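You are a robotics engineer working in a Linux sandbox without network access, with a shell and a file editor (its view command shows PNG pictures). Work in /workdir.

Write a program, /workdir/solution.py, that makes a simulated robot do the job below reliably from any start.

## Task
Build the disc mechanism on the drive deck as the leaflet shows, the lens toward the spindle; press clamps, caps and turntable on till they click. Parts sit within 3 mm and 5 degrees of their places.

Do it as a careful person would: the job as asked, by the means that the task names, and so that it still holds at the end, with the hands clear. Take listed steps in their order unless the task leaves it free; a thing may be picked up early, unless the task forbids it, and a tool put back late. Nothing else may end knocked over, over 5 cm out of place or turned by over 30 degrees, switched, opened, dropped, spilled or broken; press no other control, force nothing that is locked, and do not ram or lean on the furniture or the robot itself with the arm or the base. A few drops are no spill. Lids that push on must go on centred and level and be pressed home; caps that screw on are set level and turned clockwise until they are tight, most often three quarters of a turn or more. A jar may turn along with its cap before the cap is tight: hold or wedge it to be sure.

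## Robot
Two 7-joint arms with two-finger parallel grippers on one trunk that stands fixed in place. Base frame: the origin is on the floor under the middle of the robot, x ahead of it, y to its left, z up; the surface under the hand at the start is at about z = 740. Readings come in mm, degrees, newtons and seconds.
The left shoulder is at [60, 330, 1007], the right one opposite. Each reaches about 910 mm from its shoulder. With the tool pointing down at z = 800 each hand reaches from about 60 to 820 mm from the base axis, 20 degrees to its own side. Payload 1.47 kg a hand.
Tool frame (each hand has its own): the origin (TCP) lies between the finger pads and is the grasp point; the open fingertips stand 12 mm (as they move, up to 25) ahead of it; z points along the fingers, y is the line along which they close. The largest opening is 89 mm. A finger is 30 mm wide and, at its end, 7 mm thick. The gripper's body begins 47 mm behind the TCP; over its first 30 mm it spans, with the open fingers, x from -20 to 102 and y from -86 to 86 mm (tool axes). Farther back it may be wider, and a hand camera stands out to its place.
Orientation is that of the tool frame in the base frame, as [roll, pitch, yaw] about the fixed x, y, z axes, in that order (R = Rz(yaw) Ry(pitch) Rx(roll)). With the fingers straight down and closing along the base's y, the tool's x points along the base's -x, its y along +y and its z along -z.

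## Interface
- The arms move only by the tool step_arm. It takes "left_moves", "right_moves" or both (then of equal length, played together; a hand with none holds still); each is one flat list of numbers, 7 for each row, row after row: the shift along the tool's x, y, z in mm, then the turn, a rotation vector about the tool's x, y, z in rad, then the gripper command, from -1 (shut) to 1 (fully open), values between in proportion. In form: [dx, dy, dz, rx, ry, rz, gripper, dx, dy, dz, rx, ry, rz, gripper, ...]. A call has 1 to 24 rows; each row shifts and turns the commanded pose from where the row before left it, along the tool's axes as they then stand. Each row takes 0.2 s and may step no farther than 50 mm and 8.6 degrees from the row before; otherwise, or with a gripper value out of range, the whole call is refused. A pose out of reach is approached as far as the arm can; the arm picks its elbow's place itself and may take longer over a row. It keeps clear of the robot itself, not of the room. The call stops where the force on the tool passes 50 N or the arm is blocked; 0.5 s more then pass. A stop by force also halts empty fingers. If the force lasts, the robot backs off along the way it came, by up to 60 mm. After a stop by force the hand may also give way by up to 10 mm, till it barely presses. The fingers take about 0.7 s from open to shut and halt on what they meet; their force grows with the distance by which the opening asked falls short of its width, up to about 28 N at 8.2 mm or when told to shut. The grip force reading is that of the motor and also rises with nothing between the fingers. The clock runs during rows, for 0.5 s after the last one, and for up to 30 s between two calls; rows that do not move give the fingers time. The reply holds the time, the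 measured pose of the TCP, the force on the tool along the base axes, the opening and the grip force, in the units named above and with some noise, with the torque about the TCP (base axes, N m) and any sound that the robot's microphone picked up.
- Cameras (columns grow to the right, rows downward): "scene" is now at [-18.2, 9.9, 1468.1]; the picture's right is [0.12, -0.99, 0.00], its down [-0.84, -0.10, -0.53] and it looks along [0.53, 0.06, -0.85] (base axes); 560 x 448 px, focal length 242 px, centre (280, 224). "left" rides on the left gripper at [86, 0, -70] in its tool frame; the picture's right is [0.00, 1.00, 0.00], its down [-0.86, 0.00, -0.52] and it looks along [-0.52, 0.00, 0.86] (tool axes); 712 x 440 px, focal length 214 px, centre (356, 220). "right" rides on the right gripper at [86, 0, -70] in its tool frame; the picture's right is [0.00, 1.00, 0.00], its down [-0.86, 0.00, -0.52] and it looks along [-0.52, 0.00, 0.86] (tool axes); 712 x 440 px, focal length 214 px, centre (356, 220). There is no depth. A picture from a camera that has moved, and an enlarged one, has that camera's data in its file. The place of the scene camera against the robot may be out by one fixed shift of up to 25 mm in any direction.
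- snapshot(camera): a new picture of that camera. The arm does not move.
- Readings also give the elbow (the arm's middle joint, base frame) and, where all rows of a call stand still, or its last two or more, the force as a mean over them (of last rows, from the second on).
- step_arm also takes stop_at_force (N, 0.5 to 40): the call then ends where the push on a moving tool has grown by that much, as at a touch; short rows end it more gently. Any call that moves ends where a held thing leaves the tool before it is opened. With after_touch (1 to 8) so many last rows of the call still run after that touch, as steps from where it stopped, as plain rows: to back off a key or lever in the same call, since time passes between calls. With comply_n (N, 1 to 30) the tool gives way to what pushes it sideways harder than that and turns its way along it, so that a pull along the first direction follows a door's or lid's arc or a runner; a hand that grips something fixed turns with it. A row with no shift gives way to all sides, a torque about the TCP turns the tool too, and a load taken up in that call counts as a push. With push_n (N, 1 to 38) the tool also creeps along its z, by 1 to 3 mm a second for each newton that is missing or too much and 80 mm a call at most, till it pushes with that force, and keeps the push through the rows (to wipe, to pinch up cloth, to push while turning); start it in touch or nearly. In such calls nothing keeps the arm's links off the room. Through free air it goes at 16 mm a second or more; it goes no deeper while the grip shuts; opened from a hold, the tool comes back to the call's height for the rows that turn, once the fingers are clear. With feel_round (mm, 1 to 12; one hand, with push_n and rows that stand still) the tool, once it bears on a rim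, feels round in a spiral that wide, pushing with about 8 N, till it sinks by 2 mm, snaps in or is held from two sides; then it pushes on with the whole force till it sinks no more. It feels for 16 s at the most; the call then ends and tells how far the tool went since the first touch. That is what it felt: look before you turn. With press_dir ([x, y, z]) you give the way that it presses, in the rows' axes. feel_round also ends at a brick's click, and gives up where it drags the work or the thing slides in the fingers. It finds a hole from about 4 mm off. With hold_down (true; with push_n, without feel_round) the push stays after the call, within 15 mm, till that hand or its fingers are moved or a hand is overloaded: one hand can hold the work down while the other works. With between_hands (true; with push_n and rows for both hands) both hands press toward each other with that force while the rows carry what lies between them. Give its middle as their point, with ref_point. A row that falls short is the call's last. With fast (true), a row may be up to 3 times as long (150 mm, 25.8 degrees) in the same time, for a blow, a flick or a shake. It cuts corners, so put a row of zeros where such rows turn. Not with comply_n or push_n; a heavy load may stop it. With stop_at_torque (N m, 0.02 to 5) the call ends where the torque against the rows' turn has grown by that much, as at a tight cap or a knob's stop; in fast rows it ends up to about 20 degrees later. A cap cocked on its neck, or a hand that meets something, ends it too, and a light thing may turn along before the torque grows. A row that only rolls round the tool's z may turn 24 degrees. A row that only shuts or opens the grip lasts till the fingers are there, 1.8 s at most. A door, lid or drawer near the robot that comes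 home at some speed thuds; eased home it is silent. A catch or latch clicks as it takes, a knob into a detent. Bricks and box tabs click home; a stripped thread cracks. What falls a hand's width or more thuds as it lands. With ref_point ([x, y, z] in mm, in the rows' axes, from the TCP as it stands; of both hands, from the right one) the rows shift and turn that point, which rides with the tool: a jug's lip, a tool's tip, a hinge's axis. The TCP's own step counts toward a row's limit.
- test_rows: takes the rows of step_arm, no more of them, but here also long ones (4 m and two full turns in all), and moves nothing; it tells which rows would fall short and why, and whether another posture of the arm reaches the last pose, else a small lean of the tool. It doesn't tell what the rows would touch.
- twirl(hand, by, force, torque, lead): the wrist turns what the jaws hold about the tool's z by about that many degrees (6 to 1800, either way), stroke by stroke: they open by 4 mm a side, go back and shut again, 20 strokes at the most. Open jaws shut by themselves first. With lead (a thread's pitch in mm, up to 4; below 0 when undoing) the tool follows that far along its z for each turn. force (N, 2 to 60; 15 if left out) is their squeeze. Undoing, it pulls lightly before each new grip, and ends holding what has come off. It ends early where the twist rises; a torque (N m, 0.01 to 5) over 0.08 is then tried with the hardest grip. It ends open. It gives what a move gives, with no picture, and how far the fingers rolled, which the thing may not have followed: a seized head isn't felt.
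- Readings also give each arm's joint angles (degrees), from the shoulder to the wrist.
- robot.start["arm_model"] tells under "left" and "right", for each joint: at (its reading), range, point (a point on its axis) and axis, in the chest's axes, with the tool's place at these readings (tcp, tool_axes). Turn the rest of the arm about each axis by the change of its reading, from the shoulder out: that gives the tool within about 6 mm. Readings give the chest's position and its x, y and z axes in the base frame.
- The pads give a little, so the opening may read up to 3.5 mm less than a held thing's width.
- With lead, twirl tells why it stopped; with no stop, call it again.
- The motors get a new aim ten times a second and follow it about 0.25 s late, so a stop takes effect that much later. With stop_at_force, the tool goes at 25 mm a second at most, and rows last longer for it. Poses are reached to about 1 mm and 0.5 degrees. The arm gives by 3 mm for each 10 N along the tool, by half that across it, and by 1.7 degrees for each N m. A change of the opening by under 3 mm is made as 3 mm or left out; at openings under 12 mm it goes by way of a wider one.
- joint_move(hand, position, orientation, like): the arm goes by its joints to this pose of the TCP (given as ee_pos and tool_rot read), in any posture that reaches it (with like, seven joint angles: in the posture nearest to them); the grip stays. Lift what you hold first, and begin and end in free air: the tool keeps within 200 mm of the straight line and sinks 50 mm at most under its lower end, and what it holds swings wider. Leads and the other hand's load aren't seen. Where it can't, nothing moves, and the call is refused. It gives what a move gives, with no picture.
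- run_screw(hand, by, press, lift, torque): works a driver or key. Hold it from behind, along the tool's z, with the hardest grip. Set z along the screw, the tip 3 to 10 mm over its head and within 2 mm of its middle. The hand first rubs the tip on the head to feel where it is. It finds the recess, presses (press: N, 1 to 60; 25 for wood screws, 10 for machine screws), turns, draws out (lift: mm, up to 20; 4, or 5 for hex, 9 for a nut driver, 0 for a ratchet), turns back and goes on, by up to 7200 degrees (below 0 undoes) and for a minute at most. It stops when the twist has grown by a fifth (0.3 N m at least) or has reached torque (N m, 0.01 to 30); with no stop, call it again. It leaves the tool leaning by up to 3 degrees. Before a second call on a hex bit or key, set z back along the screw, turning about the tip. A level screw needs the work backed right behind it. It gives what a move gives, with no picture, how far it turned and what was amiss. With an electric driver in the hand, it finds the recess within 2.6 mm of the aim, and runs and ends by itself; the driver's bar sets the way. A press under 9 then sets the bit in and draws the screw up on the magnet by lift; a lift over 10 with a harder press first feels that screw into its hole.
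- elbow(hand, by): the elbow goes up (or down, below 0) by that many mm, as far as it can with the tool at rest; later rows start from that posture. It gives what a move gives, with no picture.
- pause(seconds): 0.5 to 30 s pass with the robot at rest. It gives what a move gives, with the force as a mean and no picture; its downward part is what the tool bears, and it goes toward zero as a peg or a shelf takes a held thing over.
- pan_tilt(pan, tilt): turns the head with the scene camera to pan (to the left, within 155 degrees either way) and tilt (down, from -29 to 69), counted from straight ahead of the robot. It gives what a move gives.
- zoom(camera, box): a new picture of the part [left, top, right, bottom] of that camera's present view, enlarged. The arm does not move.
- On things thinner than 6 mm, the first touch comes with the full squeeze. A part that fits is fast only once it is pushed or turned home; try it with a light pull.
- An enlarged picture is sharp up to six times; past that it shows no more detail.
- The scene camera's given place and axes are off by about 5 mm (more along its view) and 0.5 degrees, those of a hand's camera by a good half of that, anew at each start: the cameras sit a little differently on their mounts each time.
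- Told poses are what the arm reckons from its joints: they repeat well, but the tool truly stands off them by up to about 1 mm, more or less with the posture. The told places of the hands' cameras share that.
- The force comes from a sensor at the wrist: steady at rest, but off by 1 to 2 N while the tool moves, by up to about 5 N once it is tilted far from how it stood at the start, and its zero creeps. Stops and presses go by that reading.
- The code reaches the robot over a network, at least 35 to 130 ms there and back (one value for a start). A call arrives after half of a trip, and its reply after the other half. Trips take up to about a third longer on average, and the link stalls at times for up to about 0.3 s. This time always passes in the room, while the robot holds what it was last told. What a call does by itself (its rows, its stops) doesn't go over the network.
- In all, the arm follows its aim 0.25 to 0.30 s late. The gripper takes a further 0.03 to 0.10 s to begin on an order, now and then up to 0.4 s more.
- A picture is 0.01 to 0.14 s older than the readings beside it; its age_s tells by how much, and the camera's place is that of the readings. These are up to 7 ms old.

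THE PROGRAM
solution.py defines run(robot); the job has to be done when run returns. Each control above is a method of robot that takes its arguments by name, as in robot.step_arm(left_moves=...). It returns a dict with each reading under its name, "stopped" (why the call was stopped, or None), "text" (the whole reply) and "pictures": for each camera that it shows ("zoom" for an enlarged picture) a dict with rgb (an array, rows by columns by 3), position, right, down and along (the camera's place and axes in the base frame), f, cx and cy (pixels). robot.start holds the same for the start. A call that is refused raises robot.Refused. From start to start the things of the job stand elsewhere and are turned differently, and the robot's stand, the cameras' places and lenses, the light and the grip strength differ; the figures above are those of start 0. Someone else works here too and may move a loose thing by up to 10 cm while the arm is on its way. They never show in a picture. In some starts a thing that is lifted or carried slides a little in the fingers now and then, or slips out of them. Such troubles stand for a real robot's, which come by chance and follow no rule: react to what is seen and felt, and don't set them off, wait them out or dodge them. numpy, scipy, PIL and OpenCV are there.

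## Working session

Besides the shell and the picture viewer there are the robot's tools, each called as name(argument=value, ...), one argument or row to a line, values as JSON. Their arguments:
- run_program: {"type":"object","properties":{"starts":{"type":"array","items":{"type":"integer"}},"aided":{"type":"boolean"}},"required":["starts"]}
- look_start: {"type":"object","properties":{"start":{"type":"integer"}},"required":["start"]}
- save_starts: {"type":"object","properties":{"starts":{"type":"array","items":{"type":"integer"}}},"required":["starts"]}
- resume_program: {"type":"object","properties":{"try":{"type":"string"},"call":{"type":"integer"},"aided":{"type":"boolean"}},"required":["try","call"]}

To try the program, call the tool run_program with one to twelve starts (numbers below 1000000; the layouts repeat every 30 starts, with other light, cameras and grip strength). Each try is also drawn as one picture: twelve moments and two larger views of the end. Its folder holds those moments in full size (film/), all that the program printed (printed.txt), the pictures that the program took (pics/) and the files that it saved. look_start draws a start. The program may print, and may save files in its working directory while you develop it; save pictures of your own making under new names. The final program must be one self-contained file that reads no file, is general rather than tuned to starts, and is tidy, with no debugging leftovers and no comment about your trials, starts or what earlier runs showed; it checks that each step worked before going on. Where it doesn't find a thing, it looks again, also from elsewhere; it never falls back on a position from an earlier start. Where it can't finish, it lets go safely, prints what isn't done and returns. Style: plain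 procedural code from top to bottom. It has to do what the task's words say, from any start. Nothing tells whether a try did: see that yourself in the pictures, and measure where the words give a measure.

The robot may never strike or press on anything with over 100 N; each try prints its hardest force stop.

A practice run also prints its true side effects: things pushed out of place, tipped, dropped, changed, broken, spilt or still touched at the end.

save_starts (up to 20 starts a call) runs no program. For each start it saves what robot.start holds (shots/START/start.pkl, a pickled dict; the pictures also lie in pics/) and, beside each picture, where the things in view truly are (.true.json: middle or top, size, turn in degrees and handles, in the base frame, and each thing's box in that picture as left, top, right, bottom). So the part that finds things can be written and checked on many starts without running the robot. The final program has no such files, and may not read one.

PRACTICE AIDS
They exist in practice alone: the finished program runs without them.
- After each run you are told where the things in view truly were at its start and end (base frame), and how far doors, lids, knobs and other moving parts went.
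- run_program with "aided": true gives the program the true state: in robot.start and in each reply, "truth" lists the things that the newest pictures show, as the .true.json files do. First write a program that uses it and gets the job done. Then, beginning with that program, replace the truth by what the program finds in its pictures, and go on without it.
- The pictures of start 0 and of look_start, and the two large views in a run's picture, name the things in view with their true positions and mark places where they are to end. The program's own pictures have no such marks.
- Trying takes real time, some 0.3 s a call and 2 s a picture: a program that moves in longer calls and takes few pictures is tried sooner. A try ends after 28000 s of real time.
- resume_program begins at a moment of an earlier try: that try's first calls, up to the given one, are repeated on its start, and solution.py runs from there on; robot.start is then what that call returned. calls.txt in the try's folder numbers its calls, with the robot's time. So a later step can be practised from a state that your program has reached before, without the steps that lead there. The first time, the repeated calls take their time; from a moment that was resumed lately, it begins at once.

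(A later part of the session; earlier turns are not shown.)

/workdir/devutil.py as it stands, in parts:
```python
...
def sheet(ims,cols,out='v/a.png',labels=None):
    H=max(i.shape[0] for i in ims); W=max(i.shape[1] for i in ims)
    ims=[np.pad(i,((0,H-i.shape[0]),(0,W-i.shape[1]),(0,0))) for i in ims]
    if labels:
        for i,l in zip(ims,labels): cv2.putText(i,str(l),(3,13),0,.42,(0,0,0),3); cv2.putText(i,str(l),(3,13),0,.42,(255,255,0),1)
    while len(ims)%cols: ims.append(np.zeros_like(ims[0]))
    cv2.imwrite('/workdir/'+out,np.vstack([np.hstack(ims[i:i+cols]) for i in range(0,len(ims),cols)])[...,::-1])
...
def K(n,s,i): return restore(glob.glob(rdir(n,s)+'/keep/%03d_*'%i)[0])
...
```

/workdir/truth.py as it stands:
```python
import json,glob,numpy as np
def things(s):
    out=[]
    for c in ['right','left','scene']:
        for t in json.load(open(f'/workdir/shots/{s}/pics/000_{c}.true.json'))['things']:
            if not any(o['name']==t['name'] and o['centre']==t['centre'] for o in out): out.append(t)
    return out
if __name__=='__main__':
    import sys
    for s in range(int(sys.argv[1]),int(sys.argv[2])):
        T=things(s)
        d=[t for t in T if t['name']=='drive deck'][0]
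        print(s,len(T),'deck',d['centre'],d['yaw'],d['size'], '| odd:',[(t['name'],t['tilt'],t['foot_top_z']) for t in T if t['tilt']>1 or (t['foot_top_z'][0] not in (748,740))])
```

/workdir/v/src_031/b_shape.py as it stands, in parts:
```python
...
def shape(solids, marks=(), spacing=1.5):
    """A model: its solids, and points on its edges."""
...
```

```bash
cd /workdir && cat src/g_find.py
```

```text
# ---------------------------------------------------------------- finding the parts

def set_on(model, frame, position, height):
    """The pose, turned as the frame is, with the model's middle over the position and its foot at this height."""
    turned = pose(axes=frame[:3, :3])
    x, y, _ = position - place(turned, model.middle)
    return shift(x, y, height - place(turned, model.points)[:, 2].min()) @ turned


def on_deck(position):
    local = place(inverse(cell.deck), position)
    return local[2] > 19 and (np.abs(local[:2]) < DECK.high[:2]).all()


def grounds_near(kind, position, reach):
    """The slopes and heights at which such a part may lie near the position: flat, or tipped over the mat's edge."""
    if on_deck(position):
        return [(np.eye(4), MAT_Z + level) for level in DECK_LEVELS]
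    radius, local = SHAPES[kind].radius, place(inverse(cell.mat), position)
    beyond = np.abs(local[:2]) - MAT.high[:2]
    heights = {MAT_Z: beyond.max() < reach, TABLE_Z: beyond.max() > -reach}
    grounds = [(np.eye(4), height) for height, there in heights.items() if there]
    for axis in (0, 1):
        if abs(beyond[axis] - radius / 2) < reach + radius and kind != 'rail':
            hinge = np.cross(Z, np.sign(local[axis]) * cell.mat[:3, axis])
            grounds += [(turn(hinge, degrees), TABLE_Z) for degrees in (12, 22, 33)]
    return grounds


def resting_poses(kind, position, reach, lies):
    return [set_on(SHAPES[kind], slope @ turn(Z, degrees) @ attitude, position, height)
            for slope, height in grounds_near(kind, position, reach) for attitude, yaws in lies for degrees in yaws]


def middle_of(kind, frame):
    return place(frame, SHAPES[kind].middle)


def rests(kind, frame, slack):
    """Whether the part could lie in this pose: by itself, or leaning on the mat, a stand or the deck."""
    points = place(frame, SHAPES[kind].points)
    if on_deck(middle_of(kind, frame)):
        seated = [(SHAPES[part.kind], part.frame) for part in cell.parts if part.seat is not None]
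        return abs(room_for(points, [(DECK_TOP, cell.deck), (DECK_BODY, cell.deck)] + seated)) < slack + 1
    middle = place(inverse(cell.mat), middle_of(kind, frame))
    on_mat = points[:, 2].min() > MAT_Z - 1
    past_edge = middle[0] < -205 or on_mat and (np.abs(middle[:2]) > MAT.high[:2] + slack).any()
    if past_edge or points[:, 2].min() < TABLE_Z - slack:
        return False
    apart = room_for(points, [(STANDS, cell.mat), (DECK_BODY, cell.deck)] + [(MAT, cell.mat)] * (not on_mat))
    attitudes = LIES[kind] + (RARELY_LIES[kind] if kind != 'rail' else [])
    by_itself = any(abs(frame[2, 2] - attitude[2, 2]) < 1e-3 for attitude, _ in attitudes)
    return apart > -slack and (apart < slack or by_itself)


def likeness(views, kind, frame):
    """How well, from 0 to 1, the views show the part's paints, its telling one above all, where the pose puts them."""
    matches, telling = [True], []
    for view in views:
        points, paints = painted_points(SHAPES[kind], place(inverse(frame), view.camera[:3, 3]))
        seen = in_sight(view, place(frame, points))
        if seen.any():
            maps = paint_maps(sample(view, project(view, place(frame, points[seen]))[0], 1), cell.arms[view.hand].white)
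            match = maps[paints[seen], np.arange(seen.sum())] > 0
            matches.extend(match)
            telling.extend(match[np.array(list(PAINTS))[paints[seen]] == MARK.get(kind, '')])
    return np.sqrt(np.mean(matches) * np.mean(telling if len(telling) > 5 * len(views) else matches))


def best_view(views, position):
    """The view that shows most of what lies round the position, from nearest."""
    square = np.r_[position[:2], MAT_Z] + surface_points(box(-60, 60, -60, 60, 0, 20), 20)
    worth = [in_sight(view, square).mean() - 0.002 * np.linalg.norm(view.camera[:3, 3] - position) for view in views]
    return views[np.argmax(worth)]


def candidates(views, kinds, rare):
    """For each kind, the few places on the table that look most like it."""
    scored = {kind: [] for kind in kinds}
    for x, y in product(range(-168, 230, 64), range(-504, 540, 64)):
        centre = place(cell.mat, [x, y, 0])
        level = charted(best_view(views, centre), centre, 110)
        shown = ndimage.uniform_filter(level.paints[:, 55:-55, 55:-55], (1, 4, 4)).max((1, 2)) > 0.5
        for kind in kinds:
            unmarked = kind not in MARK or rare and kind == 'pickup'  # which may lie on its mark
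            if level.seen[70:-70, 70:-70].any() and (unmarked or shown[list(PAINTS).index(MARK[kind])]):
                frames = resting_poses(kind, centre, 32, LIES[kind] + RARELY_LIES[kind] * rare)
                slid = [slide([level], SHAPES[kind], frame, 38) for frame in frames]
                scored[kind] += [(score, middle_of(kind, frame)) for score, frame in slid if rests(kind, frame, 3.5)]
    found = {kind: [] for kind in kinds}
    for kind in kinds:
        for _, position in sorted(scored[kind], key=lambda entry: -entry[0]):
            if len(found[kind]) < 8 and all(np.linalg.norm(position - kept) > 18 for kept in found[kind]):
                found[kind].append(position)
    return found


def locate(views, kind, position, reach, tumbles=0):
    """The score and best pose of such a part within reach of the position, with so many leaning poses tried too."""
    model = SHAPES[kind]
    twins = [(SHAPES[part.kind], part.frame) for part in cell.parts if part.frame is not None
             and (part.kind == kind and part.seat is not None or (kind, part.kind) == ('rail', 'clamp'))]
    levels = [charted(hiding(view, twins), position, 2 * model.radius + reach + 5 + 20 * on_deck(position), 1.2,
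                      130 if on_deck(position) else 25, DECK_BORDERS * (kind == 'rail')) for view in views]
    found = []
    for lies, doubt in ((LIES, 0), (RARELY_LIES, 0.1 if kind == 'rail' or on_deck(position) else 1)):
        slid = [slide(levels, model, frame, reach) for frame in resting_poses(kind, position, reach, lies[kind])]
        slid.sort(key=lambda entry: -entry[0])
        found += [(score - doubt - 2 * (not rests(kind, frame, 2.5)), score, frame) for score, frame in slid[:40]]
    found.sort(key=lambda entry: -entry[0])
    chance = np.random.default_rng(0)
    for trial, size in enumerate(np.geomspace(1, 0.1, tumbles)):
        index = trial % 6
        step = size * chance.normal(size=6) * [0, 0, 5, 0.4, 0.4, 0.15]
        score, frame = slide(levels, model, nudged(found[index][2] @ pose(model.middle), step) @ pose(-model.middle), 6)
        if score - 0.3 > found[index][0] and rests(kind, frame, 2.5):
            found[index] = (score - 0.3, score, frame)
    return max(found, key=lambda entry: entry[0])[1:]


def spot_taken(kind, frame, but=None):
    """Whether a part in this pose would lie in something else that is known."""
    model = SHAPES[kind]
    core = place(frame, model.middle + 0.6 * (model.points - model.middle))
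    solid = [thing for thing in things(but) if thing[0] is not SURROUNDINGS]
    return room_for(np.vstack([core, middle_of(kind, frame)]), solid) < -3.5 * on_deck(middle_of(kind, frame))


def mistrust(kind, frame):
    """What is taken off the score where closer looks have not found such a part; for a rail, all along that line."""
    blanks = np.reshape(cell.blanks[kind], (-1, 3))
    near = np.linalg.norm((blanks - middle_of(kind, frame))[:, :2], axis=1) < 20
    if kind == 'rail':
        local = place(inverse(frame), blanks)
        near |= np.linalg.norm(local[:, :2], axis=1) < 8 + 0.07 * np.abs(local[:, 2])
    return 0.8 * near.sum()


def gone(part, views):
    """Whether the views show the part's place on the table, and nothing like it there."""
    position = middle_of(part.kind, part.frame)
    showing = [view for view in views if in_sight(view, place(part.frame, SHAPES[part.kind].points)).all()]
    if on_deck(position) or not showing:
        return False
    return all(locate([view], part.kind, position, 10)[0] < 0.6 * LEAST_SCORE[part.kind] for view in showing)


def identify(views, rare):
    """Forget the parts that the views show to be gone, and give those without a pose the best places found."""
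    views = [hiding(view, [(DECK_BLOCK, cell.deck), (LEAFLET_BLOCK, cell.leaflet)]) for view in views]
    for part in cell.parts:
        if part.frame is not None and gone(part, views):
            part.frame = None
    missing = [part for part in cell.parts if part.frame is None]
    kinds = [kind for kind in LEAST_SCORE if any(part.kind == kind for part in missing)]
    for kind, positions in candidates(views, kinds, rare).items():
        positions = [position for position in positions if room_for(position[None], things()) > 0]
        located = [locate([best_view(views, position)], kind, position, 7) for position in positions]
        leads = sorted(((score - mistrust(kind, frame), frame) for score, frame in located), key=lambda lead: -lead[0])
        cell.leads[kind] += leads
        for score, frame in leads:
            free = [part for part in missing if part.kind == kind and part.frame is None]
            note('candidate', kind, score, frame, spot_taken(kind, frame))
            if free and score > LEAST_SCORE[kind] and not spot_taken(kind, frame):
                free[0].frame = frame


def sweep(hand, higher=0):
    """Pictures of this hand's side of the table, strip by strip."""
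    views = []
    set_opening(hand, FULL_GAP)
    for y in np.arange(-375, 430, 133)[::SIDE[hand]]:
        tool = cell.mat @ shift(-10, y, 0) @ turn(Z, -90 * SIDE[hand]) @ shift(50 - higher, 0, 220 + higher / 2) @ DOWN
        if SIDE[hand] * place(cell.mat, y * Y)[1] > 0 and travel(hand, tool):
            hold_still()
            views += [look(hand, place(cell.mat, [x, y, 0]), 105) for x in (-100, 85)]
            keep('tile', views[-2:])
    return views


def unrolled(kind, frame):
    """The pose, for a rail with its x axis as nearly down as can be."""
    across = unit(np.cross(Z, frame[:3, 2]))
    return pose(frame[:3, 3], np.c_[np.cross(across, frame[:3, 2]), across, frame[:3, 2]]) if kind == 'rail' else frame


def levelled(part, frame):
    """The pose set flat on the mat, the table or the deck's top; None where the part plainly does not lie so."""
    kind, middle = part.kind, middle_of(part.kind, frame)
    for attitude, _ in LIES[kind] + [UPRIGHT] * (kind != 'rail'):
        if kind in ('clamp', 'pickup') or abs(attitude[2, 2]) > 0.9:
            axis, wanted = frame[:3, :3] @ attitude[2, :3], Z
        else:
            axis, wanted = frame[:3, 2], frame[:3, 2] * [1, 1, 0]
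        for height in (MAT_Z + DECK_LEVELS[0],) if on_deck(middle) else (MAT_Z, TABLE_Z):
            flat = set_on(SHAPES[kind], aligning(axis, wanted) @ frame, middle, height)
            free = rests(kind, flat, 1) and room_for(place(flat, SHAPES[kind].points), things(part)) > -1
            if max(angle(axis, wanted) / 3.5, abs(middle_of(kind, flat)[2] - middle[2]) / 2.5) < (1.6 if free else 1):
                return flat
    return None


def stereo_views(hand, point, reach, facing):
    """Two close pictures of a place, taken side by side, by this hand and turned as in facing if that can be."""
    ground = shift(*point[:2], MAT_Z + 35 * on_deck(point))
    for hand, height, degrees in product((hand, other(hand)), (150, 190, 240), sorted(range(-150, 181, 30), key=abs)):
        middle = ground @ turn(Z, heading(facing) + 180 + degrees) @ shift(60, 0, height - 70) @ DOWN
        pair = [middle @ shift(y=y) for y in (-50, 50)]
        pair.sort(key=lambda tool: np.linalg.norm(tool[:3, 3] - cell.arms[hand].aim[:3, 3]))
        fingers = finger_points(cell.arms[hand].opening)
        free = all(room_for(place(tool, fingers), things()) > 8 and within_reach(hand, tool)
                   for tool in (*pair, middle))
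        if free and travel(hand, pair[0]):
            hold_still()
            first = look(hand, point, reach)
            move(hand, pair[1], 34)
            hold_still()
            return [first, look(hand, point, reach)]
    return []


def examine(hand, part, facing):
    """Look closely at where the part should lie and take its exact pose. Tells whether it is there."""
    kind, model, position = part.kind, SHAPES[part.kind], middle_of(part.kind, part.frame)
    views = stereo_views(hand, position, model.radius + 22, facing)
    keep('examine', views, kind=kind, position=position)
    if not views:
        return False
    for tumbles in (1200,) if on_deck(position) else (0, 1200):
        score, rough = locate(views, kind, position, 16, tumbles)
        frame, support = fit(views, model, rough, known=(rough, firmness(2, 5)))
        note('examine', kind, score, support, likeness(views, kind, frame), frame, offset(frame, rough), tumbles)
        plain = score / LEAST_SCORE[kind] + support > 1.62 - part.faint and support > (0.25 if tumbles else 0.4)
        if plain and likeness(views, kind, frame) > 0.3 - part.faint and not spot_taken(kind, frame, part):
            flat = levelled(part, frame)
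            if flat is not None:
                frame = fit(views, model, flat, (1, 0.7, 0.5, 0.3), lying_flat(flat, 3))[0]
            part.frame = unrolled(kind, frame)
            return True
    return False


def search_views(part, views):
    keep('search', views)
    for rare in (False, True):
        if views and part.frame is None:
            identify(views, rare)


def views_round(hand, position):
    """Pictures from high up of all that lies round a place."""
    arm, ground = cell.arms[hand], np.r_[position[:2], MAT_Z]
    set_opening(hand, FULL_GAP)
    stations = viewpoints(hand, ground, 290, 0) or viewpoints(hand, ground, 260, 100)
    if not stations or not travel(hand, min(stations, key=lambda tool: angle(tool[:3, 0], arm.aim[:3, 0]))):
        return []
    hold_still()
    return [look(hand, position + side * arm.aim[:3, 0], 100) for side in (-60, 60)]


def follow_lead(part, least):
    """Give the part the best place found in this search, if its score is at least this share of a plain one."""
    leads = [(score, frame) for score, frame in cell.leads[part.kind] if not spot_taken(part.kind, frame)]
    score, frame = max(leads, key=lambda lead: lead[0], default=(-np.inf, None))
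    note('lead', score, frame)
    if score > least * LEAST_SCORE[part.kind]:
        part.frame = frame


def search_deck(hand, part):
    """Look for a part that may have fallen on the deck."""
    for x in (-58, 58):
        views = stereo_views(hand, place(cell.deck, [x, 0, 30]), 85, cell.arms[hand].aim)
        keep('searchdeck', views, kind=part.kind, x=x)
        for dx, y in product((-28, 28), (-48, 0, 48)) if views else ():
            score, frame = locate(views, part.kind, place(cell.deck, [x + dx, y, 30]), 36)
            if likeness(views, part.kind, frame) > 0.25:
                cell.leads[part.kind].append((score - mistrust(part.kind, frame), frame))
    follow_lead(part, 0.8)


def write_off(part):
    """Note that the part was not to be had where it seemed to lie."""
    cell.blanks[part.kind].append(middle_of(part.kind, part.frame))
    part.frame = None


def search_for(hand, part):
    """Look for a part round where it was, on the deck, and all over the table; at last a faint lead will do."""
    cell.leads[part.kind] = []
    if part.missed_at is not None:
        search_views(part, views_round(hand, part.missed_at))
    if part.frame is None and part.lifted:
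        search_deck(hand, part)
    for side in (hand, other(hand)):
        if part.frame is None:
            search_views(part, sweep(side, 60 if part.missed_at is None or part.faint else 0))
    if part.frame is None and part.faint and not part.lifted:
        search_deck(hand, part)
    if part.frame is None:
        follow_lead(part, 0.1)
        part.faint = min(part.faint + 0.15, 0.45)
    note('searched', part.kind, part.frame)
```

```bash
cd /workdir && cat src/i_handle.py src/z_run.py
```

```text
# ---------------------------------------------------------------- handling the parts

SLIDES = [(0, 0, 0), (0, 4, 0), (0, 8, 0), (0, -4, 0), (4, 0, 0), (-4, 0, 0), (8, 0, 0), (-8, 0, 0),
          (0, 0, 12), (0, 0, -12), (0, 0, 25), (0, 0, -25)]  # how a part may have moved in the fingers: x, z and pitch


def still_held(hand):
    arm = cell.arms[hand]
    return max(arm.width - 4.5, 0.7) < finger_gap(hand) < arm.width + 3


def feel_round(hand):
    """Push straight down, feeling round for the seat, and ease off again."""
    arm = cell.arms[hand]
    play(hand, [arm.aim] * 5, push_n=12, press_dir=(-arm.aim[2, :3]).tolist(), feel_round=4)
    reached = tool_pose(hand)
    arm.aim = raised(reached, -GIVE * tool_force(hand)[2])
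    move(hand, reached)


def press(hand, most):
    """Press straight down, harder and harder up to this force or till it clicks, and ease off again."""
    arm, start = cell.arms[hand], tool_pose(hand)
    for _ in range(14):
        force = tool_force(hand)
        if cell.clicked or force[2] > most - 1 or np.linalg.norm(offset(tool_pose(hand), start)[:3]) > 5:
            break
        play(hand, [pose(GIVE * np.r_[force[:2] / 2, -min(7, most - force[2])]) @ arm.aim] * 2)
        note('pressing', offset(tool_pose(hand), start), tool_force(hand))
    note('pressed', most, tool_pose(hand)[2, 3], tool_force(hand), cell.clicked)
    move(hand, tool_pose(hand))


def let_go(hand, gap, back):
    """Open the fingers and draw them away along this direction."""
    arm = cell.arms[hand]
    set_opening(hand, gap)
    arm.holds = None
    move(hand, pose(32 * back) @ arm.aim, 10)
    arm.aim = tool_pose(hand)


def bear_on_ground(hand, width, unloaded):
    """Set the open fingertips on the ground, to get as much as can be of a low part between them."""
    arm = cell.arms[hand]
    move(hand, arm.aim @ shift(z=max(0, tip_ahead(width) - tip_ahead(arm.opening))))
    for _ in range(8):
        if tool_force(hand)[2] - unloaded < (5 if width == RAIL_WIDTH else 1):
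            move(hand, arm.aim @ shift(z=0.8))
    note('bearing', tool_force(hand)[2] - unloaded, offset(arm.aim, tool_pose(hand)))


def take(part, plan):
    """Come down on the part, grip it and lift it. Tells whether it is in the fingers."""
    hand, arm, model = plan.hand, cell.arms[plan.hand], SHAPES[part.kind]
    set_opening(hand, plan.opening)
    if not travel(hand, part.frame @ plan.tool @ shift(z=-30)):
        note('no way to the part')
        return False
    hold_still()
    view = look(hand, middle_of(part.kind, part.frame), model.radius + 8)
    frame, support = fit([view], model, part.frame, FROM_NEAR, (part.frame, firmness((1.5, 1.5, 0.05), 0.3)))
    note('last look', support, offset(frame, part.frame))
    keep('last', [view], kind=part.kind, frame=frame)
    if support < 0.3 - 0.04 * len(part.failed):
        return False
    part.frame = pose(frame[:3, 3], part.frame[:3, :3])
    goal = part.frame @ plan.tool
    settle(hand, goal @ shift(z=-20))
    unloaded = tool_force(hand)[2]
    creep(hand, arm.aim @ shift(z=20), 4)
    note('down', offset(tool_pose(hand), goal), tool_force(hand))
    if place(inverse(tool_pose(hand)), goal[:3, 3])[2] > 1.8:
        move(hand, arm.aim @ shift(z=-30))
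        return False
    if over_ground(place(goal, finger_points(plan.width)) - Z) < 0:
        bear_on_ground(hand, plan.width, unloaded)
    set_opening(hand, max(plan.width - 1, LEAST_GAP))  # meets the part gently
    set_opening(hand, 0)
    arm.grip = pose(place(inverse(tool_pose(hand)), goal[:3, 3]) * [1, 0, 1]) @ inverse(plan.tool)
    arm.holds, arm.width, arm.taken_at = part, plan.width, goal
    note('gripped', finger_gap(hand), cell.reading[hand + '_finger_force'], tool_force(hand) - unloaded * Z, offset(tool_pose(hand), goal))
    part.lifted |= still_held(hand)
    if not still_held(hand) and part.failed:
        write_off(part)
    elif still_held(hand) and move(hand, raised(arm.aim, 26), 7) and still_held(hand):
        return True
    let_go(hand, plan.opening, -goal[:3, 2])
    return False


def set_down(hand, part, tools):
    """Set the held part down from the first of these tool poses that works, or else where it was taken."""
    arm = cell.arms[hand]
    for tool in tools[:4] + [arm.taken_at]:
        note('set down', tool, posture(hand, tool))
        if travel(hand, raised(tool, 15)):
            move(hand, raised(tool, -3), 3, stop_at_force=3)
            note('touch', offset(tool_pose(hand), tool), tool_force(hand))
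        if not still_held(hand) or np.linalg.norm(offset(tool_pose(hand), tool)[:3]) < 8:
            break
    else:
        move(hand, raised(arm.aim, TABLE_Z - arm.aim[2, 3]), 5, stop_at_force=3)
    move(hand, raised(arm.aim, 0.7))
    part.frame = landed(part.kind, tool_pose(hand) @ arm.grip)
    let_go(hand, drop_gap(arm.width), Z)


def sight_in_hand(hand, part):
    """Measure how the part sits in the fingers, where it may have slid. Tells whether it was made out."""
    arm, model, tool = cell.arms[hand], SHAPES[part.kind], tool_pose(hand)
    part.frame = tool @ arm.grip
    if part.kind == 'rail':  # too thin and shiny to measure between the pads; its grooves centre it
        return True
    view = look(hand, middle_of(part.kind, part.frame), model.radius + 12)
    pad = shift(z=tip_ahead(arm.width) - 4)
    found = []
    for x, z, pitch in SLIDES:
        guess = tool @ shift(x, 0, z) @ pad @ turn(Y, pitch) @ inverse(pad) @ arm.grip
        frame, support = fit([view], model, guess, known=(guess, firmness((2, 0.5, 0.5), (0.1, 2, 0.1), tool[:3, :3])))
        found.append((frame, support - 0.08 * bool(found)))
    frame, support = max(found, key=lambda entry: entry[1])
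    note('in hand', [found[0][1], support], offset(inverse(tool) @ frame, arm.grip))
    keep('held', [view], kind=part.kind, frame=frame)
    if support > 0.2:
        arm.grip, part.frame = inverse(tool) @ frame, frame
    return support > 0.2


def sight_deck(hand, point):
    """Look at the deck, closest round the point, and follow its drift. Gives the views and its pose there, or None."""
    middle = place(cell.deck, 20 * Z)
    views = [look(hand, point, 55), look(hand, middle, 125)]
    deck, support = deck_in_views(views, cell.deck)
    if support < 0.55:
        guesses = [cell.deck @ turn(Z, degrees) for degrees in range(-5, 6)]
        rough = best_slide([charted(views[1], middle, 190, 0.8)], DECK, guesses, 20)[1]
        deck, support = max((deck, support), deck_in_views(views, rough), key=lambda entry: entry[1])
    note('deck', support, offset(deck, cell.deck))
    keep('deck', views, deck=deck)
    cell.deck_seen = support > 0.45
    if cell.deck_seen:
        put_deck(deck)
    return views, deck if cell.deck_seen else None


def line_up(hand, part, home, entry):
    """Bring the held part just over its place on the deck. Gives the tool's pose with the part home, or None."""
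    arm = cell.arms[hand]
    hold_still()
    if not still_held(hand) or not sight_in_hand(hand, part):
        return None
    deck = sight_deck(hand, place(cell.deck, home[:3, 3]))[1]
    if deck is None:
        return None
    held = release_pose(home, arm.width) @ inverse(arm.grip)
    if angle(held[:3, 2], -Z) > 28 or finger_room(cell.deck @ held, (arm.width,), part)[0] < -0.7:
        return None
    return deck @ held if settle(hand, raised(deck @ held, entry + 2.5)) else None


def lower(hand, goal, entry):
    """Lower the held part onto its seat, feeling round where it stands on a rim. Tells whether it is down."""
    arm, kind = cell.arms[hand], cell.arms[hand].holds.kind

    def height():
        return tool_pose(hand)[2, 3] - goal[2, 3]

    creep(hand, raised(arm.aim, -height() - 2), min(entry + 2, 7))
    note('lowered', offset(tool_pose(hand), goal), tool_force(hand))
    if height() > (2.6 if kind in CLICKS else 1.5) and still_held(hand) and kind != 'rail':
        feel_round(hand)
        note('felt', offset(tool_pose(hand), goal))
    return height() < (2 if kind == 'rail' else 3) and np.linalg.norm(offset(tool_pose(hand), goal)[:2]) < 4.5


def sits(hand, part, home):
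    """Look whether the part sits in its place on the deck, and not on top of it."""
    hold_still()
    views, deck = sight_deck(hand, place(cell.deck, home[:3, 3]))
    if deck is None:
        return False
    if part.kind == 'rail':
        return rail_lies(views[0], deck @ home)
    guesses = [raised(deck @ home, height) for height in (0, 3, 6)]
    found = [fit(views, SHAPES[part.kind], guess, FROM_NEAR, (guess, firmness(0.5, 1))) for guess in guesses]
    frame, support = found[0]
    error = offset(frame, deck @ home)
    note('sits', [entry[1] for entry in found], error)
    keep('placed', views[:1], kind=part.kind, frame=frame)
    higher = any(share > support + 0.05 and np.linalg.norm(offset(rival, frame)[:3]) > 2 for rival, share in found)
    in_place = np.linalg.norm(error[:3]) < 2.3 and np.linalg.norm(error[3:]) < np.radians(3)
    right_way_round = part.kind != 'pickup' or likeness(views, part.kind, frame) > 0.25
    return support > 0.35 and in_place and right_way_round and not higher


def press_on_top(hand, part):
    """Press the part home with the tips of the shut fingers, harder and harder till it clicks."""
    top = place(part.frame, SHAPES[part.kind].high * Z)
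    tools = [pose(top) @ turn(Z, heading(cell.arms[hand].aim) + 180 + degrees) @ over_origin(0, 0, aside, pitch)
             for aside, pitch in ((0, 0), (-14, 12)) for degrees in sorted(range(-150, 181, 30), key=abs)]
    for hand, tool in product((hand, other(hand)), tools):
        free = strain(hand, tool, part) < np.inf and finger_room(tool, (0,), part)[0] > 1
        if free and travel(hand, raised(tool, 10)):
            set_opening(hand, 0)
            settle(hand, raised(tool, 8))
            move(hand, raised(cell.arms[hand].aim, -10), 3, stop_at_force=5)
            press(hand, 44)
            let_go(hand, 0, Z)
            return


def set_in(hand, part, home, entry):
    """Carry the held part to its place, lower it, press it if it clicks, and let go. Tells whether it sits."""
    arm = cell.arms[hand]
    if not travel(hand, raised(cell.deck @ release_pose(home, arm.width), entry + 10) @ inverse(arm.grip)):
        note('no way to the seat')
        return False
    for _ in range(3):
        goal = line_up(hand, part, home, entry)
        if goal is None:
            return False
        if lower(hand, goal, entry) or cell.clicked:
            break
        move(hand, raised(arm.aim, goal[2, 3] + entry + 10 - arm.aim[2, 3]), 5)
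    else:
        return False
    if part.kind in CLICKS and still_held(hand) and not cell.clicked:
        press(hand, 18)
    in_place = still_held(hand)
    let_go(hand, release_gap(arm.width), Z)
    part.frame = cell.deck @ home
    if part.kind not in CLICKS:
        return sits(hand, part, home)
    if in_place and not cell.clicked:
        press_on_top(hand, part)
    return cell.clicked


def carry(part, plan, seat, entry):
    """Take the part by this plan, to its seat or to a better place. Tells whether it sits."""
    hand, arm, tried = plan.hand, cell.arms[plan.hand], (plan.hand, part.frame @ plan.tool)
    note('plan', hand, plan.cost, plan.opening, plan.home is not None, part.frame @ plan.tool)
    spots = best_spots(hand, part, inverse(plan.tool), plan.width, seat) if plan.home is None else None
    if spots == [] or not take(part, plan):
        part.failed.append(tried)
        return False
    if plan.home is not None:
        if set_in(hand, part, plan.home, entry):
            part.seat = plan.home
            return True
        part.failed.append(tried)
    if arm.holds and still_held(hand):
        set_down(hand, part, spots or best_spots(hand, part, arm.grip, arm.width, seat))
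    elif arm.holds:
        note('LOST', tool_pose(hand))
        print(f'The {part.kind} slipped out of the fingers; looking for it.')
        part.frame, arm.holds = landed(part.kind, tool_pose(hand) @ arm.grip), None
    if on_deck(middle_of(part.kind, part.frame) + 25 * Z) and not on_deck(middle_of(part.kind, part.frame)):
        part.frame = raised(part.frame, 25)
    return False


def found_home(part, seat):
    """The pose in which the part, as just seen, sits in the seat, after a press if it needs one; else None."""
    hand, local = min(HANDS, key=lambda hand: cell.arms[hand].parked), inverse(cell.deck) @ part.frame
    loose, axes = 3 if part.kind in CLICKS else 1, (1, 2) if part.kind in ('clamp', 'pickup') else (2,)

    def miss(home):
        turned = max(angle(local[:3, axis], home[:3, axis]) for axis in axes)
        away = offset(local, home)
        return max(np.linalg.norm(away[:2]) / 2, away[2] / (1.4 * loose), turned / (3 * loose))

    home = min(seat_poses(part.kind, seat), key=miss)
    if part.kind not in CLICKS:
        return home if miss(home) < 1 or miss(home) < 2 and sits(hand, part, home) else None
    if miss(home) < 1 and not cell.clicked:
        press_on_top(hand, part)
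    return home if miss(home) < 1 and cell.clicked else None


def loose_neighbours(part):
    """The loose parts close to this one, the nearest first."""
    def apart(neighbour):
        return room_for(place(part.frame, SHAPES[part.kind].points), [(SHAPES[neighbour.kind], neighbour.frame)], 60)

    loose = [each for each in cell.parts if each is not part and each.seat is None and each.frame is not None]
    return sorted((each for each in loose if apart(each) < 45), key=apart)


def overhangs(neighbour, part):
    """Whether lifting the part would tip the neighbour over."""
    lifts = [inverse(neighbour.frame) @ raised(part.frame, height) for height in range(24)]
    apart = np.array([distances(SHAPES[neighbour.kind], place(lift, SHAPES[part.kind].points)) for lift in lifts])
    return ((apart[0] > 0) & (apart.min(0) < -1.2)).any()


def move_aside(hand, part):
    """Set a part that is in the way down on a free place."""
    plan = choose_grip(part, part.frame, None) if examine(hand, part, cell.arms[hand].aim) else None
    if plan:
        carry(part, plan, None, 0)


def next_part(kind):
    """The loose part of this kind to go for: one that lies on the deck, or else one that has given little trouble."""
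    def rank(part):
        return (1, 0) if part.frame is None else (-int(on_deck(middle_of(kind, part.frame))), len(part.failed) // 4)
    return min((part for part in cell.parts if part.kind == kind and part.seat is None), key=rank)


def assemble(kind, seat, entry):
    """Find a part of this kind and put it in its seat, trying anew after a mishap. Tells whether it sits."""
    cell.clicked, cell.seatings, clearings = False, {}, 0
    for attempt in range(24):
        if not cell.deck_seen and not get_bearings():
            return False
        part = next_part(kind)
        if part.frame is None:
            search_for(HANDS[0], part)
        if part.frame is None:
            return False
        position, plan = middle_of(kind, part.frame), choose_grip(part, part.frame, seat)
        hand, facing = (plan.hand, part.frame @ plan.tool) if plan else (HANDS[int(position[1] < 0)], DOWN)
        if attempt % 4 == 3:
            identify(views_round(hand, position), True)
        if part.frame is not None and not examine(hand, part, facing):
            write_off(part)
        if part.frame is None:
            part.missed_at = position if part.missed_at is None else part.missed_at
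            search_for(hand, part)
            continue
        part.missed_at = None
        if np.linalg.norm(middle_of(kind, part.frame) - position) > 20:  # seen only at the pictures' edge
            continue
        part.seat = found_home(part, seat)
        if part.seat is not None:
            return True
        plan = choose_grip(part, part.frame, seat)
        in_the_way = [each for each in loose_neighbours(part) if not plan or clearings < 3 and overhangs(each, part)]
        note('no plan' if not plan else 'planned', [each.kind for each in in_the_way])
        if in_the_way:
            move_aside(hand, in_the_way[clearings // 2 % len(in_the_way)])
            clearings += 1
        elif plan and carry(part, plan, seat, entry):
            return True
    return False


# ---------------------------------------------------------------- the job

def begin(robot):
    cell.robot, cell.reading, cell.clicked = robot, robot.start, False
    cell.mat, cell.deck, cell.leaflet, cell.deck_seen = None, None, None, False
    cell.arms, cell.seatings = {}, {}
    cell.blanks, cell.leads = {kind: [] for kind in SHAPES}, {kind: [] for kind in SHAPES}
    cell.parts = [SimpleNamespace(kind=kind, frame=None, seat=None, lifted=False, missed_at=None, faint=0, failed=[])
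                  for kind, _, _ in STEPS]
    chest = pose(robot.start['chest position'], np.array(robot.start['chest axes']).T)
    for hand in HANDS:
        model = robot.start['arm_model'][hand]
        cell.arms[hand] = SimpleNamespace(
            chest=chest, joints=np.radians(model['at']), points=np.array(model['point']),
            axes=unit(np.array(model['axis'])), tool=pose(model['tcp'], np.array(model['tool_axes']).T),
            aim=tool_pose(hand), opening=FULL_GAP, parked=False, holds=None, grip=None, width=0, taken_at=None,
            mount=np.eye(4), sightings=[], white=np.ones(3))


def both_views():
    hold_still()
    return [hand_view(hand, cell.robot.snapshot(camera=hand)['pictures'][hand]) for hand in HANDS]


def get_bearings():
    """Find mat, leaflet and deck, looking again from further out till each hand has made out the deck."""
    views = both_views()
    if cell.mat is None:
        find_mat(views)
    for outward in (0, 12, -12):
        for hand in HANDS[::-1]:
            move(hand, raised(cell.arms[hand].aim, max(0, 900 - cell.arms[hand].aim[2, 3])))
            swing_clear(hand, READY + outward * np.array([0, 1, 0, -1, 0, 0, 1]))
            cell.arms[hand].parked = False
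        views += both_views()
        keep('overview', views)
        if find_mat(views):
            find_leaflet(views)
            find_deck(views)
            cell.deck_seen = any([study_deck(hand) for hand in HANDS])
        if cell.deck_seen:
            break
    return cell.deck_seen


def survey():
    """Look the table over with both hands, to place mat and leaflet exactly and to find the parts."""
    views = [hiding(view, [(DECK_BLOCK, cell.deck)]) for hand in HANDS[::-1] for view in sweep(hand)]
    cell.mat = fit(views, MAT_TOP, cell.mat, (6, 4, 3, 2, 1.5, 1, 0.7), lying_flat(cell.mat))[0]
    fit_leaflet(views, cell.leaflet)
    if views:
        identify(views, False)


def build(steps):
    """Do the steps in their order. Gives those that are left undone."""
    for index, (kind, seat, entry) in enumerate(steps):
        keep('step', [])
        try:
            done = assemble(kind, seat, entry)
        except cell.robot.Refused as refusal:
            print('A call was refused:', refusal)
            done = False
        note('STEP', kind, done)
        if not done:
            return steps[index:]
    return []


def still_sits(part):
    """Look, from several sides if need be, whether the part is still in its seat."""
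    for hand in sorted(HANDS, key=lambda hand: cell.arms[hand].parked):
        for tool in viewpoints(hand, part.frame[:3, 3], 160, 40)[::3]:
            if travel(hand, tool) and sits(hand, part, part.seat):
                return True
    return False


def check_pickup():
    """The pickup lies loose on its rails: put it back if later steps have shifted it. Gives what is left undone."""
    pickup = next(part for part in cell.parts if part.kind == 'pickup')
    if still_sits(pickup):
        return []
    pickup.seat = None
    return build([step for step in STEPS if step[0] == 'pickup'])


def run(robot):
    begin(robot)
    undone = STEPS
    if get_bearings():
        survey()
        undone = build(STEPS) or check_pickup()
    for hand in HANDS:
        if cell.arms[hand].holds:
            set_down(hand, cell.arms[hand].holds, [])
        park(hand)
    print('Not fitted: ' + ', '.join(kind for kind, _, _ in undone) if undone else 'The mechanism is built.')
```

```bash
cd /workdir && export OMP_NUM_THREADS=1 OPENBLAS_NUM_THREADS=1 && cat > q1.py <<'E'
from devutil import *
ims=[];labs=[]
for i in (96,101,102,103,109,110,111,117):
    d=K(31,68,i)
    print(i,d.keys(),len(d['views']),{k:v for k,v in d.items() if k not in('views','state')})
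E
python3 q1.py
```

```text
96 dict_keys(['tag', 'views', 'state', 'call', 'kind', 'position']) 2 {'tag': 'examine', 'call': 595, 'kind': 'cap', 'position': array([538.91675768, 411.99640996, 753.975     ])}
101 dict_keys(['tag', 'views', 'state', 'call', 'kind', 'position']) 2 {'tag': 'examine', 'call': 634, 'kind': 'cap', 'position': array([247.45314686, 235.30153667, 745.975     ])}
102 dict_keys(['tag', 'views', 'state', 'call', 'kind', 'frame']) 1 {'tag': 'last', 'call': 639, 'kind': 'cap', 'frame': array([[ 9.99999947e-01,  5.75700277e-06, -3.24462041e-04,
         2.46532404e+02],
       [-5.67558771e-06,  9.99999969e-01,  2.50923595e-04,
         2.34114718e+02],
       [ 3.24463475e-04, -2.50921740e-04,  9.99999916e-01,
         7.40003132e+02],
       [ 0.00000000e+00,  0.00000000e+00,  0.00000000e+00,
         1.00000000e+00]])}
103 dict_keys(['tag', 'views', 'state', 'call', 'kind', 'frame']) 1 {'tag': 'held', 'call': 649, 'kind': 'cap', 'frame': array([[ 9.42045663e-01,  3.35423989e-01, -6.38093689e-03,
         4.04920212e+02],
       [-3.35461919e-01,  9.42032895e-01, -6.27098099e-03,
         2.02913711e+02],
       [ 3.90761499e-03,  8.04811178e-03,  9.99959978e-01,
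         8.16189722e+02],
       [ 0.00000000e+00,  0.00000000e+00,  0.00000000e+00,
         1.00000000e+00]])}
109 dict_keys(['tag', 'views', 'state', 'call', 'kind', 'position']) 2 {'tag': 'examine', 'call': 695, 'kind': 'cap', 'position': array([306.8541072 , 216.41917652, 753.975     ])}
110 dict_keys(['tag', 'views', 'state', 'call', 'kind', 'frame']) 1 {'tag': 'last', 'call': 699, 'kind': 'cap', 'frame': array([[ 9.99999939e-01,  1.20881193e-05,  3.48250454e-04,
         3.06754283e+02],
       [-1.21913983e-05,  9.99999956e-01,  2.96564851e-04,
         2.17103455e+02],
       [-3.48246854e-04, -2.96569079e-04,  9.99999895e-01,
         7.48004380e+02],
       [ 0.00000000e+00,  0.00000000e+00,  0.00000000e+00,
         1.00000000e+00]])}
111 dict_keys(['tag', 'views', 'state', 'call', 'kind', 'frame']) 1 {'tag': 'held', 'call': 712, 'kind': 'cap', 'frame': array([[ 9.85077745e-01, -1.71911580e-01,  8.26108650e-03,
         4.03085921e+02],
       [ 1.71940795e-01,  9.85102833e-01, -2.96156519e-03,
         2.02929870e+02],
       [-7.62889236e-03,  4.33778974e-03,  9.99961491e-01,
         8.16244817e+02],
       [ 0.00000000e+00,  0.00000000e+00,  0.00000000e+00,
         1.00000000e+00]])}
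117 dict_keys(['tag', 'views', 'state', 'call', 'kind', 'position']) 2 {'tag': 'examine', 'call': 761, 'kind': 'cap', 'position': array([305.87689372, 206.08345791, 753.975     ])}
```

```bash
cd /workdir && export OMP_NUM_THREADS=1 OPENBLAS_NUM_THREADS=1 && cat > q1.py <<'E'
from devutil import *
ims=[];labs=[]
for i in (96,97,98,101,102,103,109,110,111,117):
    d=K(31,68,i)
    for v in d['views']:
        im=v.rgb; h,w=im.shape[:2]; s=min(h,w)//3
        ims.append(cv2.resize(im[h//2-s:h//2+s,w//2-s:w//2+s],(280,280))); labs.append('%d %s'%(i,d['tag']))
sheet(ims,5,labels=labs)
E
python3 q1.py; python3 - <<'E'
import sys; sys.path.insert(0,'/workdir')
from truth import things
for t in things(8):
    if 'cap' in str(t): print(t)
E
```

```text
{'name': 'red gear cap', 'centre': [247.0, 235.0, 746.0], 'size': [13.0, 13.0, 12.0], 'yaw': -52.0, 'tilt': 180, 'foot_top_z': [740.0, 752.0], 'box': [521, 46, 534, 57]}
{'name': 'red gear cap', 'centre': [539.0, 413.0, 754.0], 'size': [13.0, 13.0, 12.0], 'yaw': -142.0, 'tilt': 0, 'foot_top_z': [748.0, 760.0], 'box': [550, 213, 560, 220]}
```

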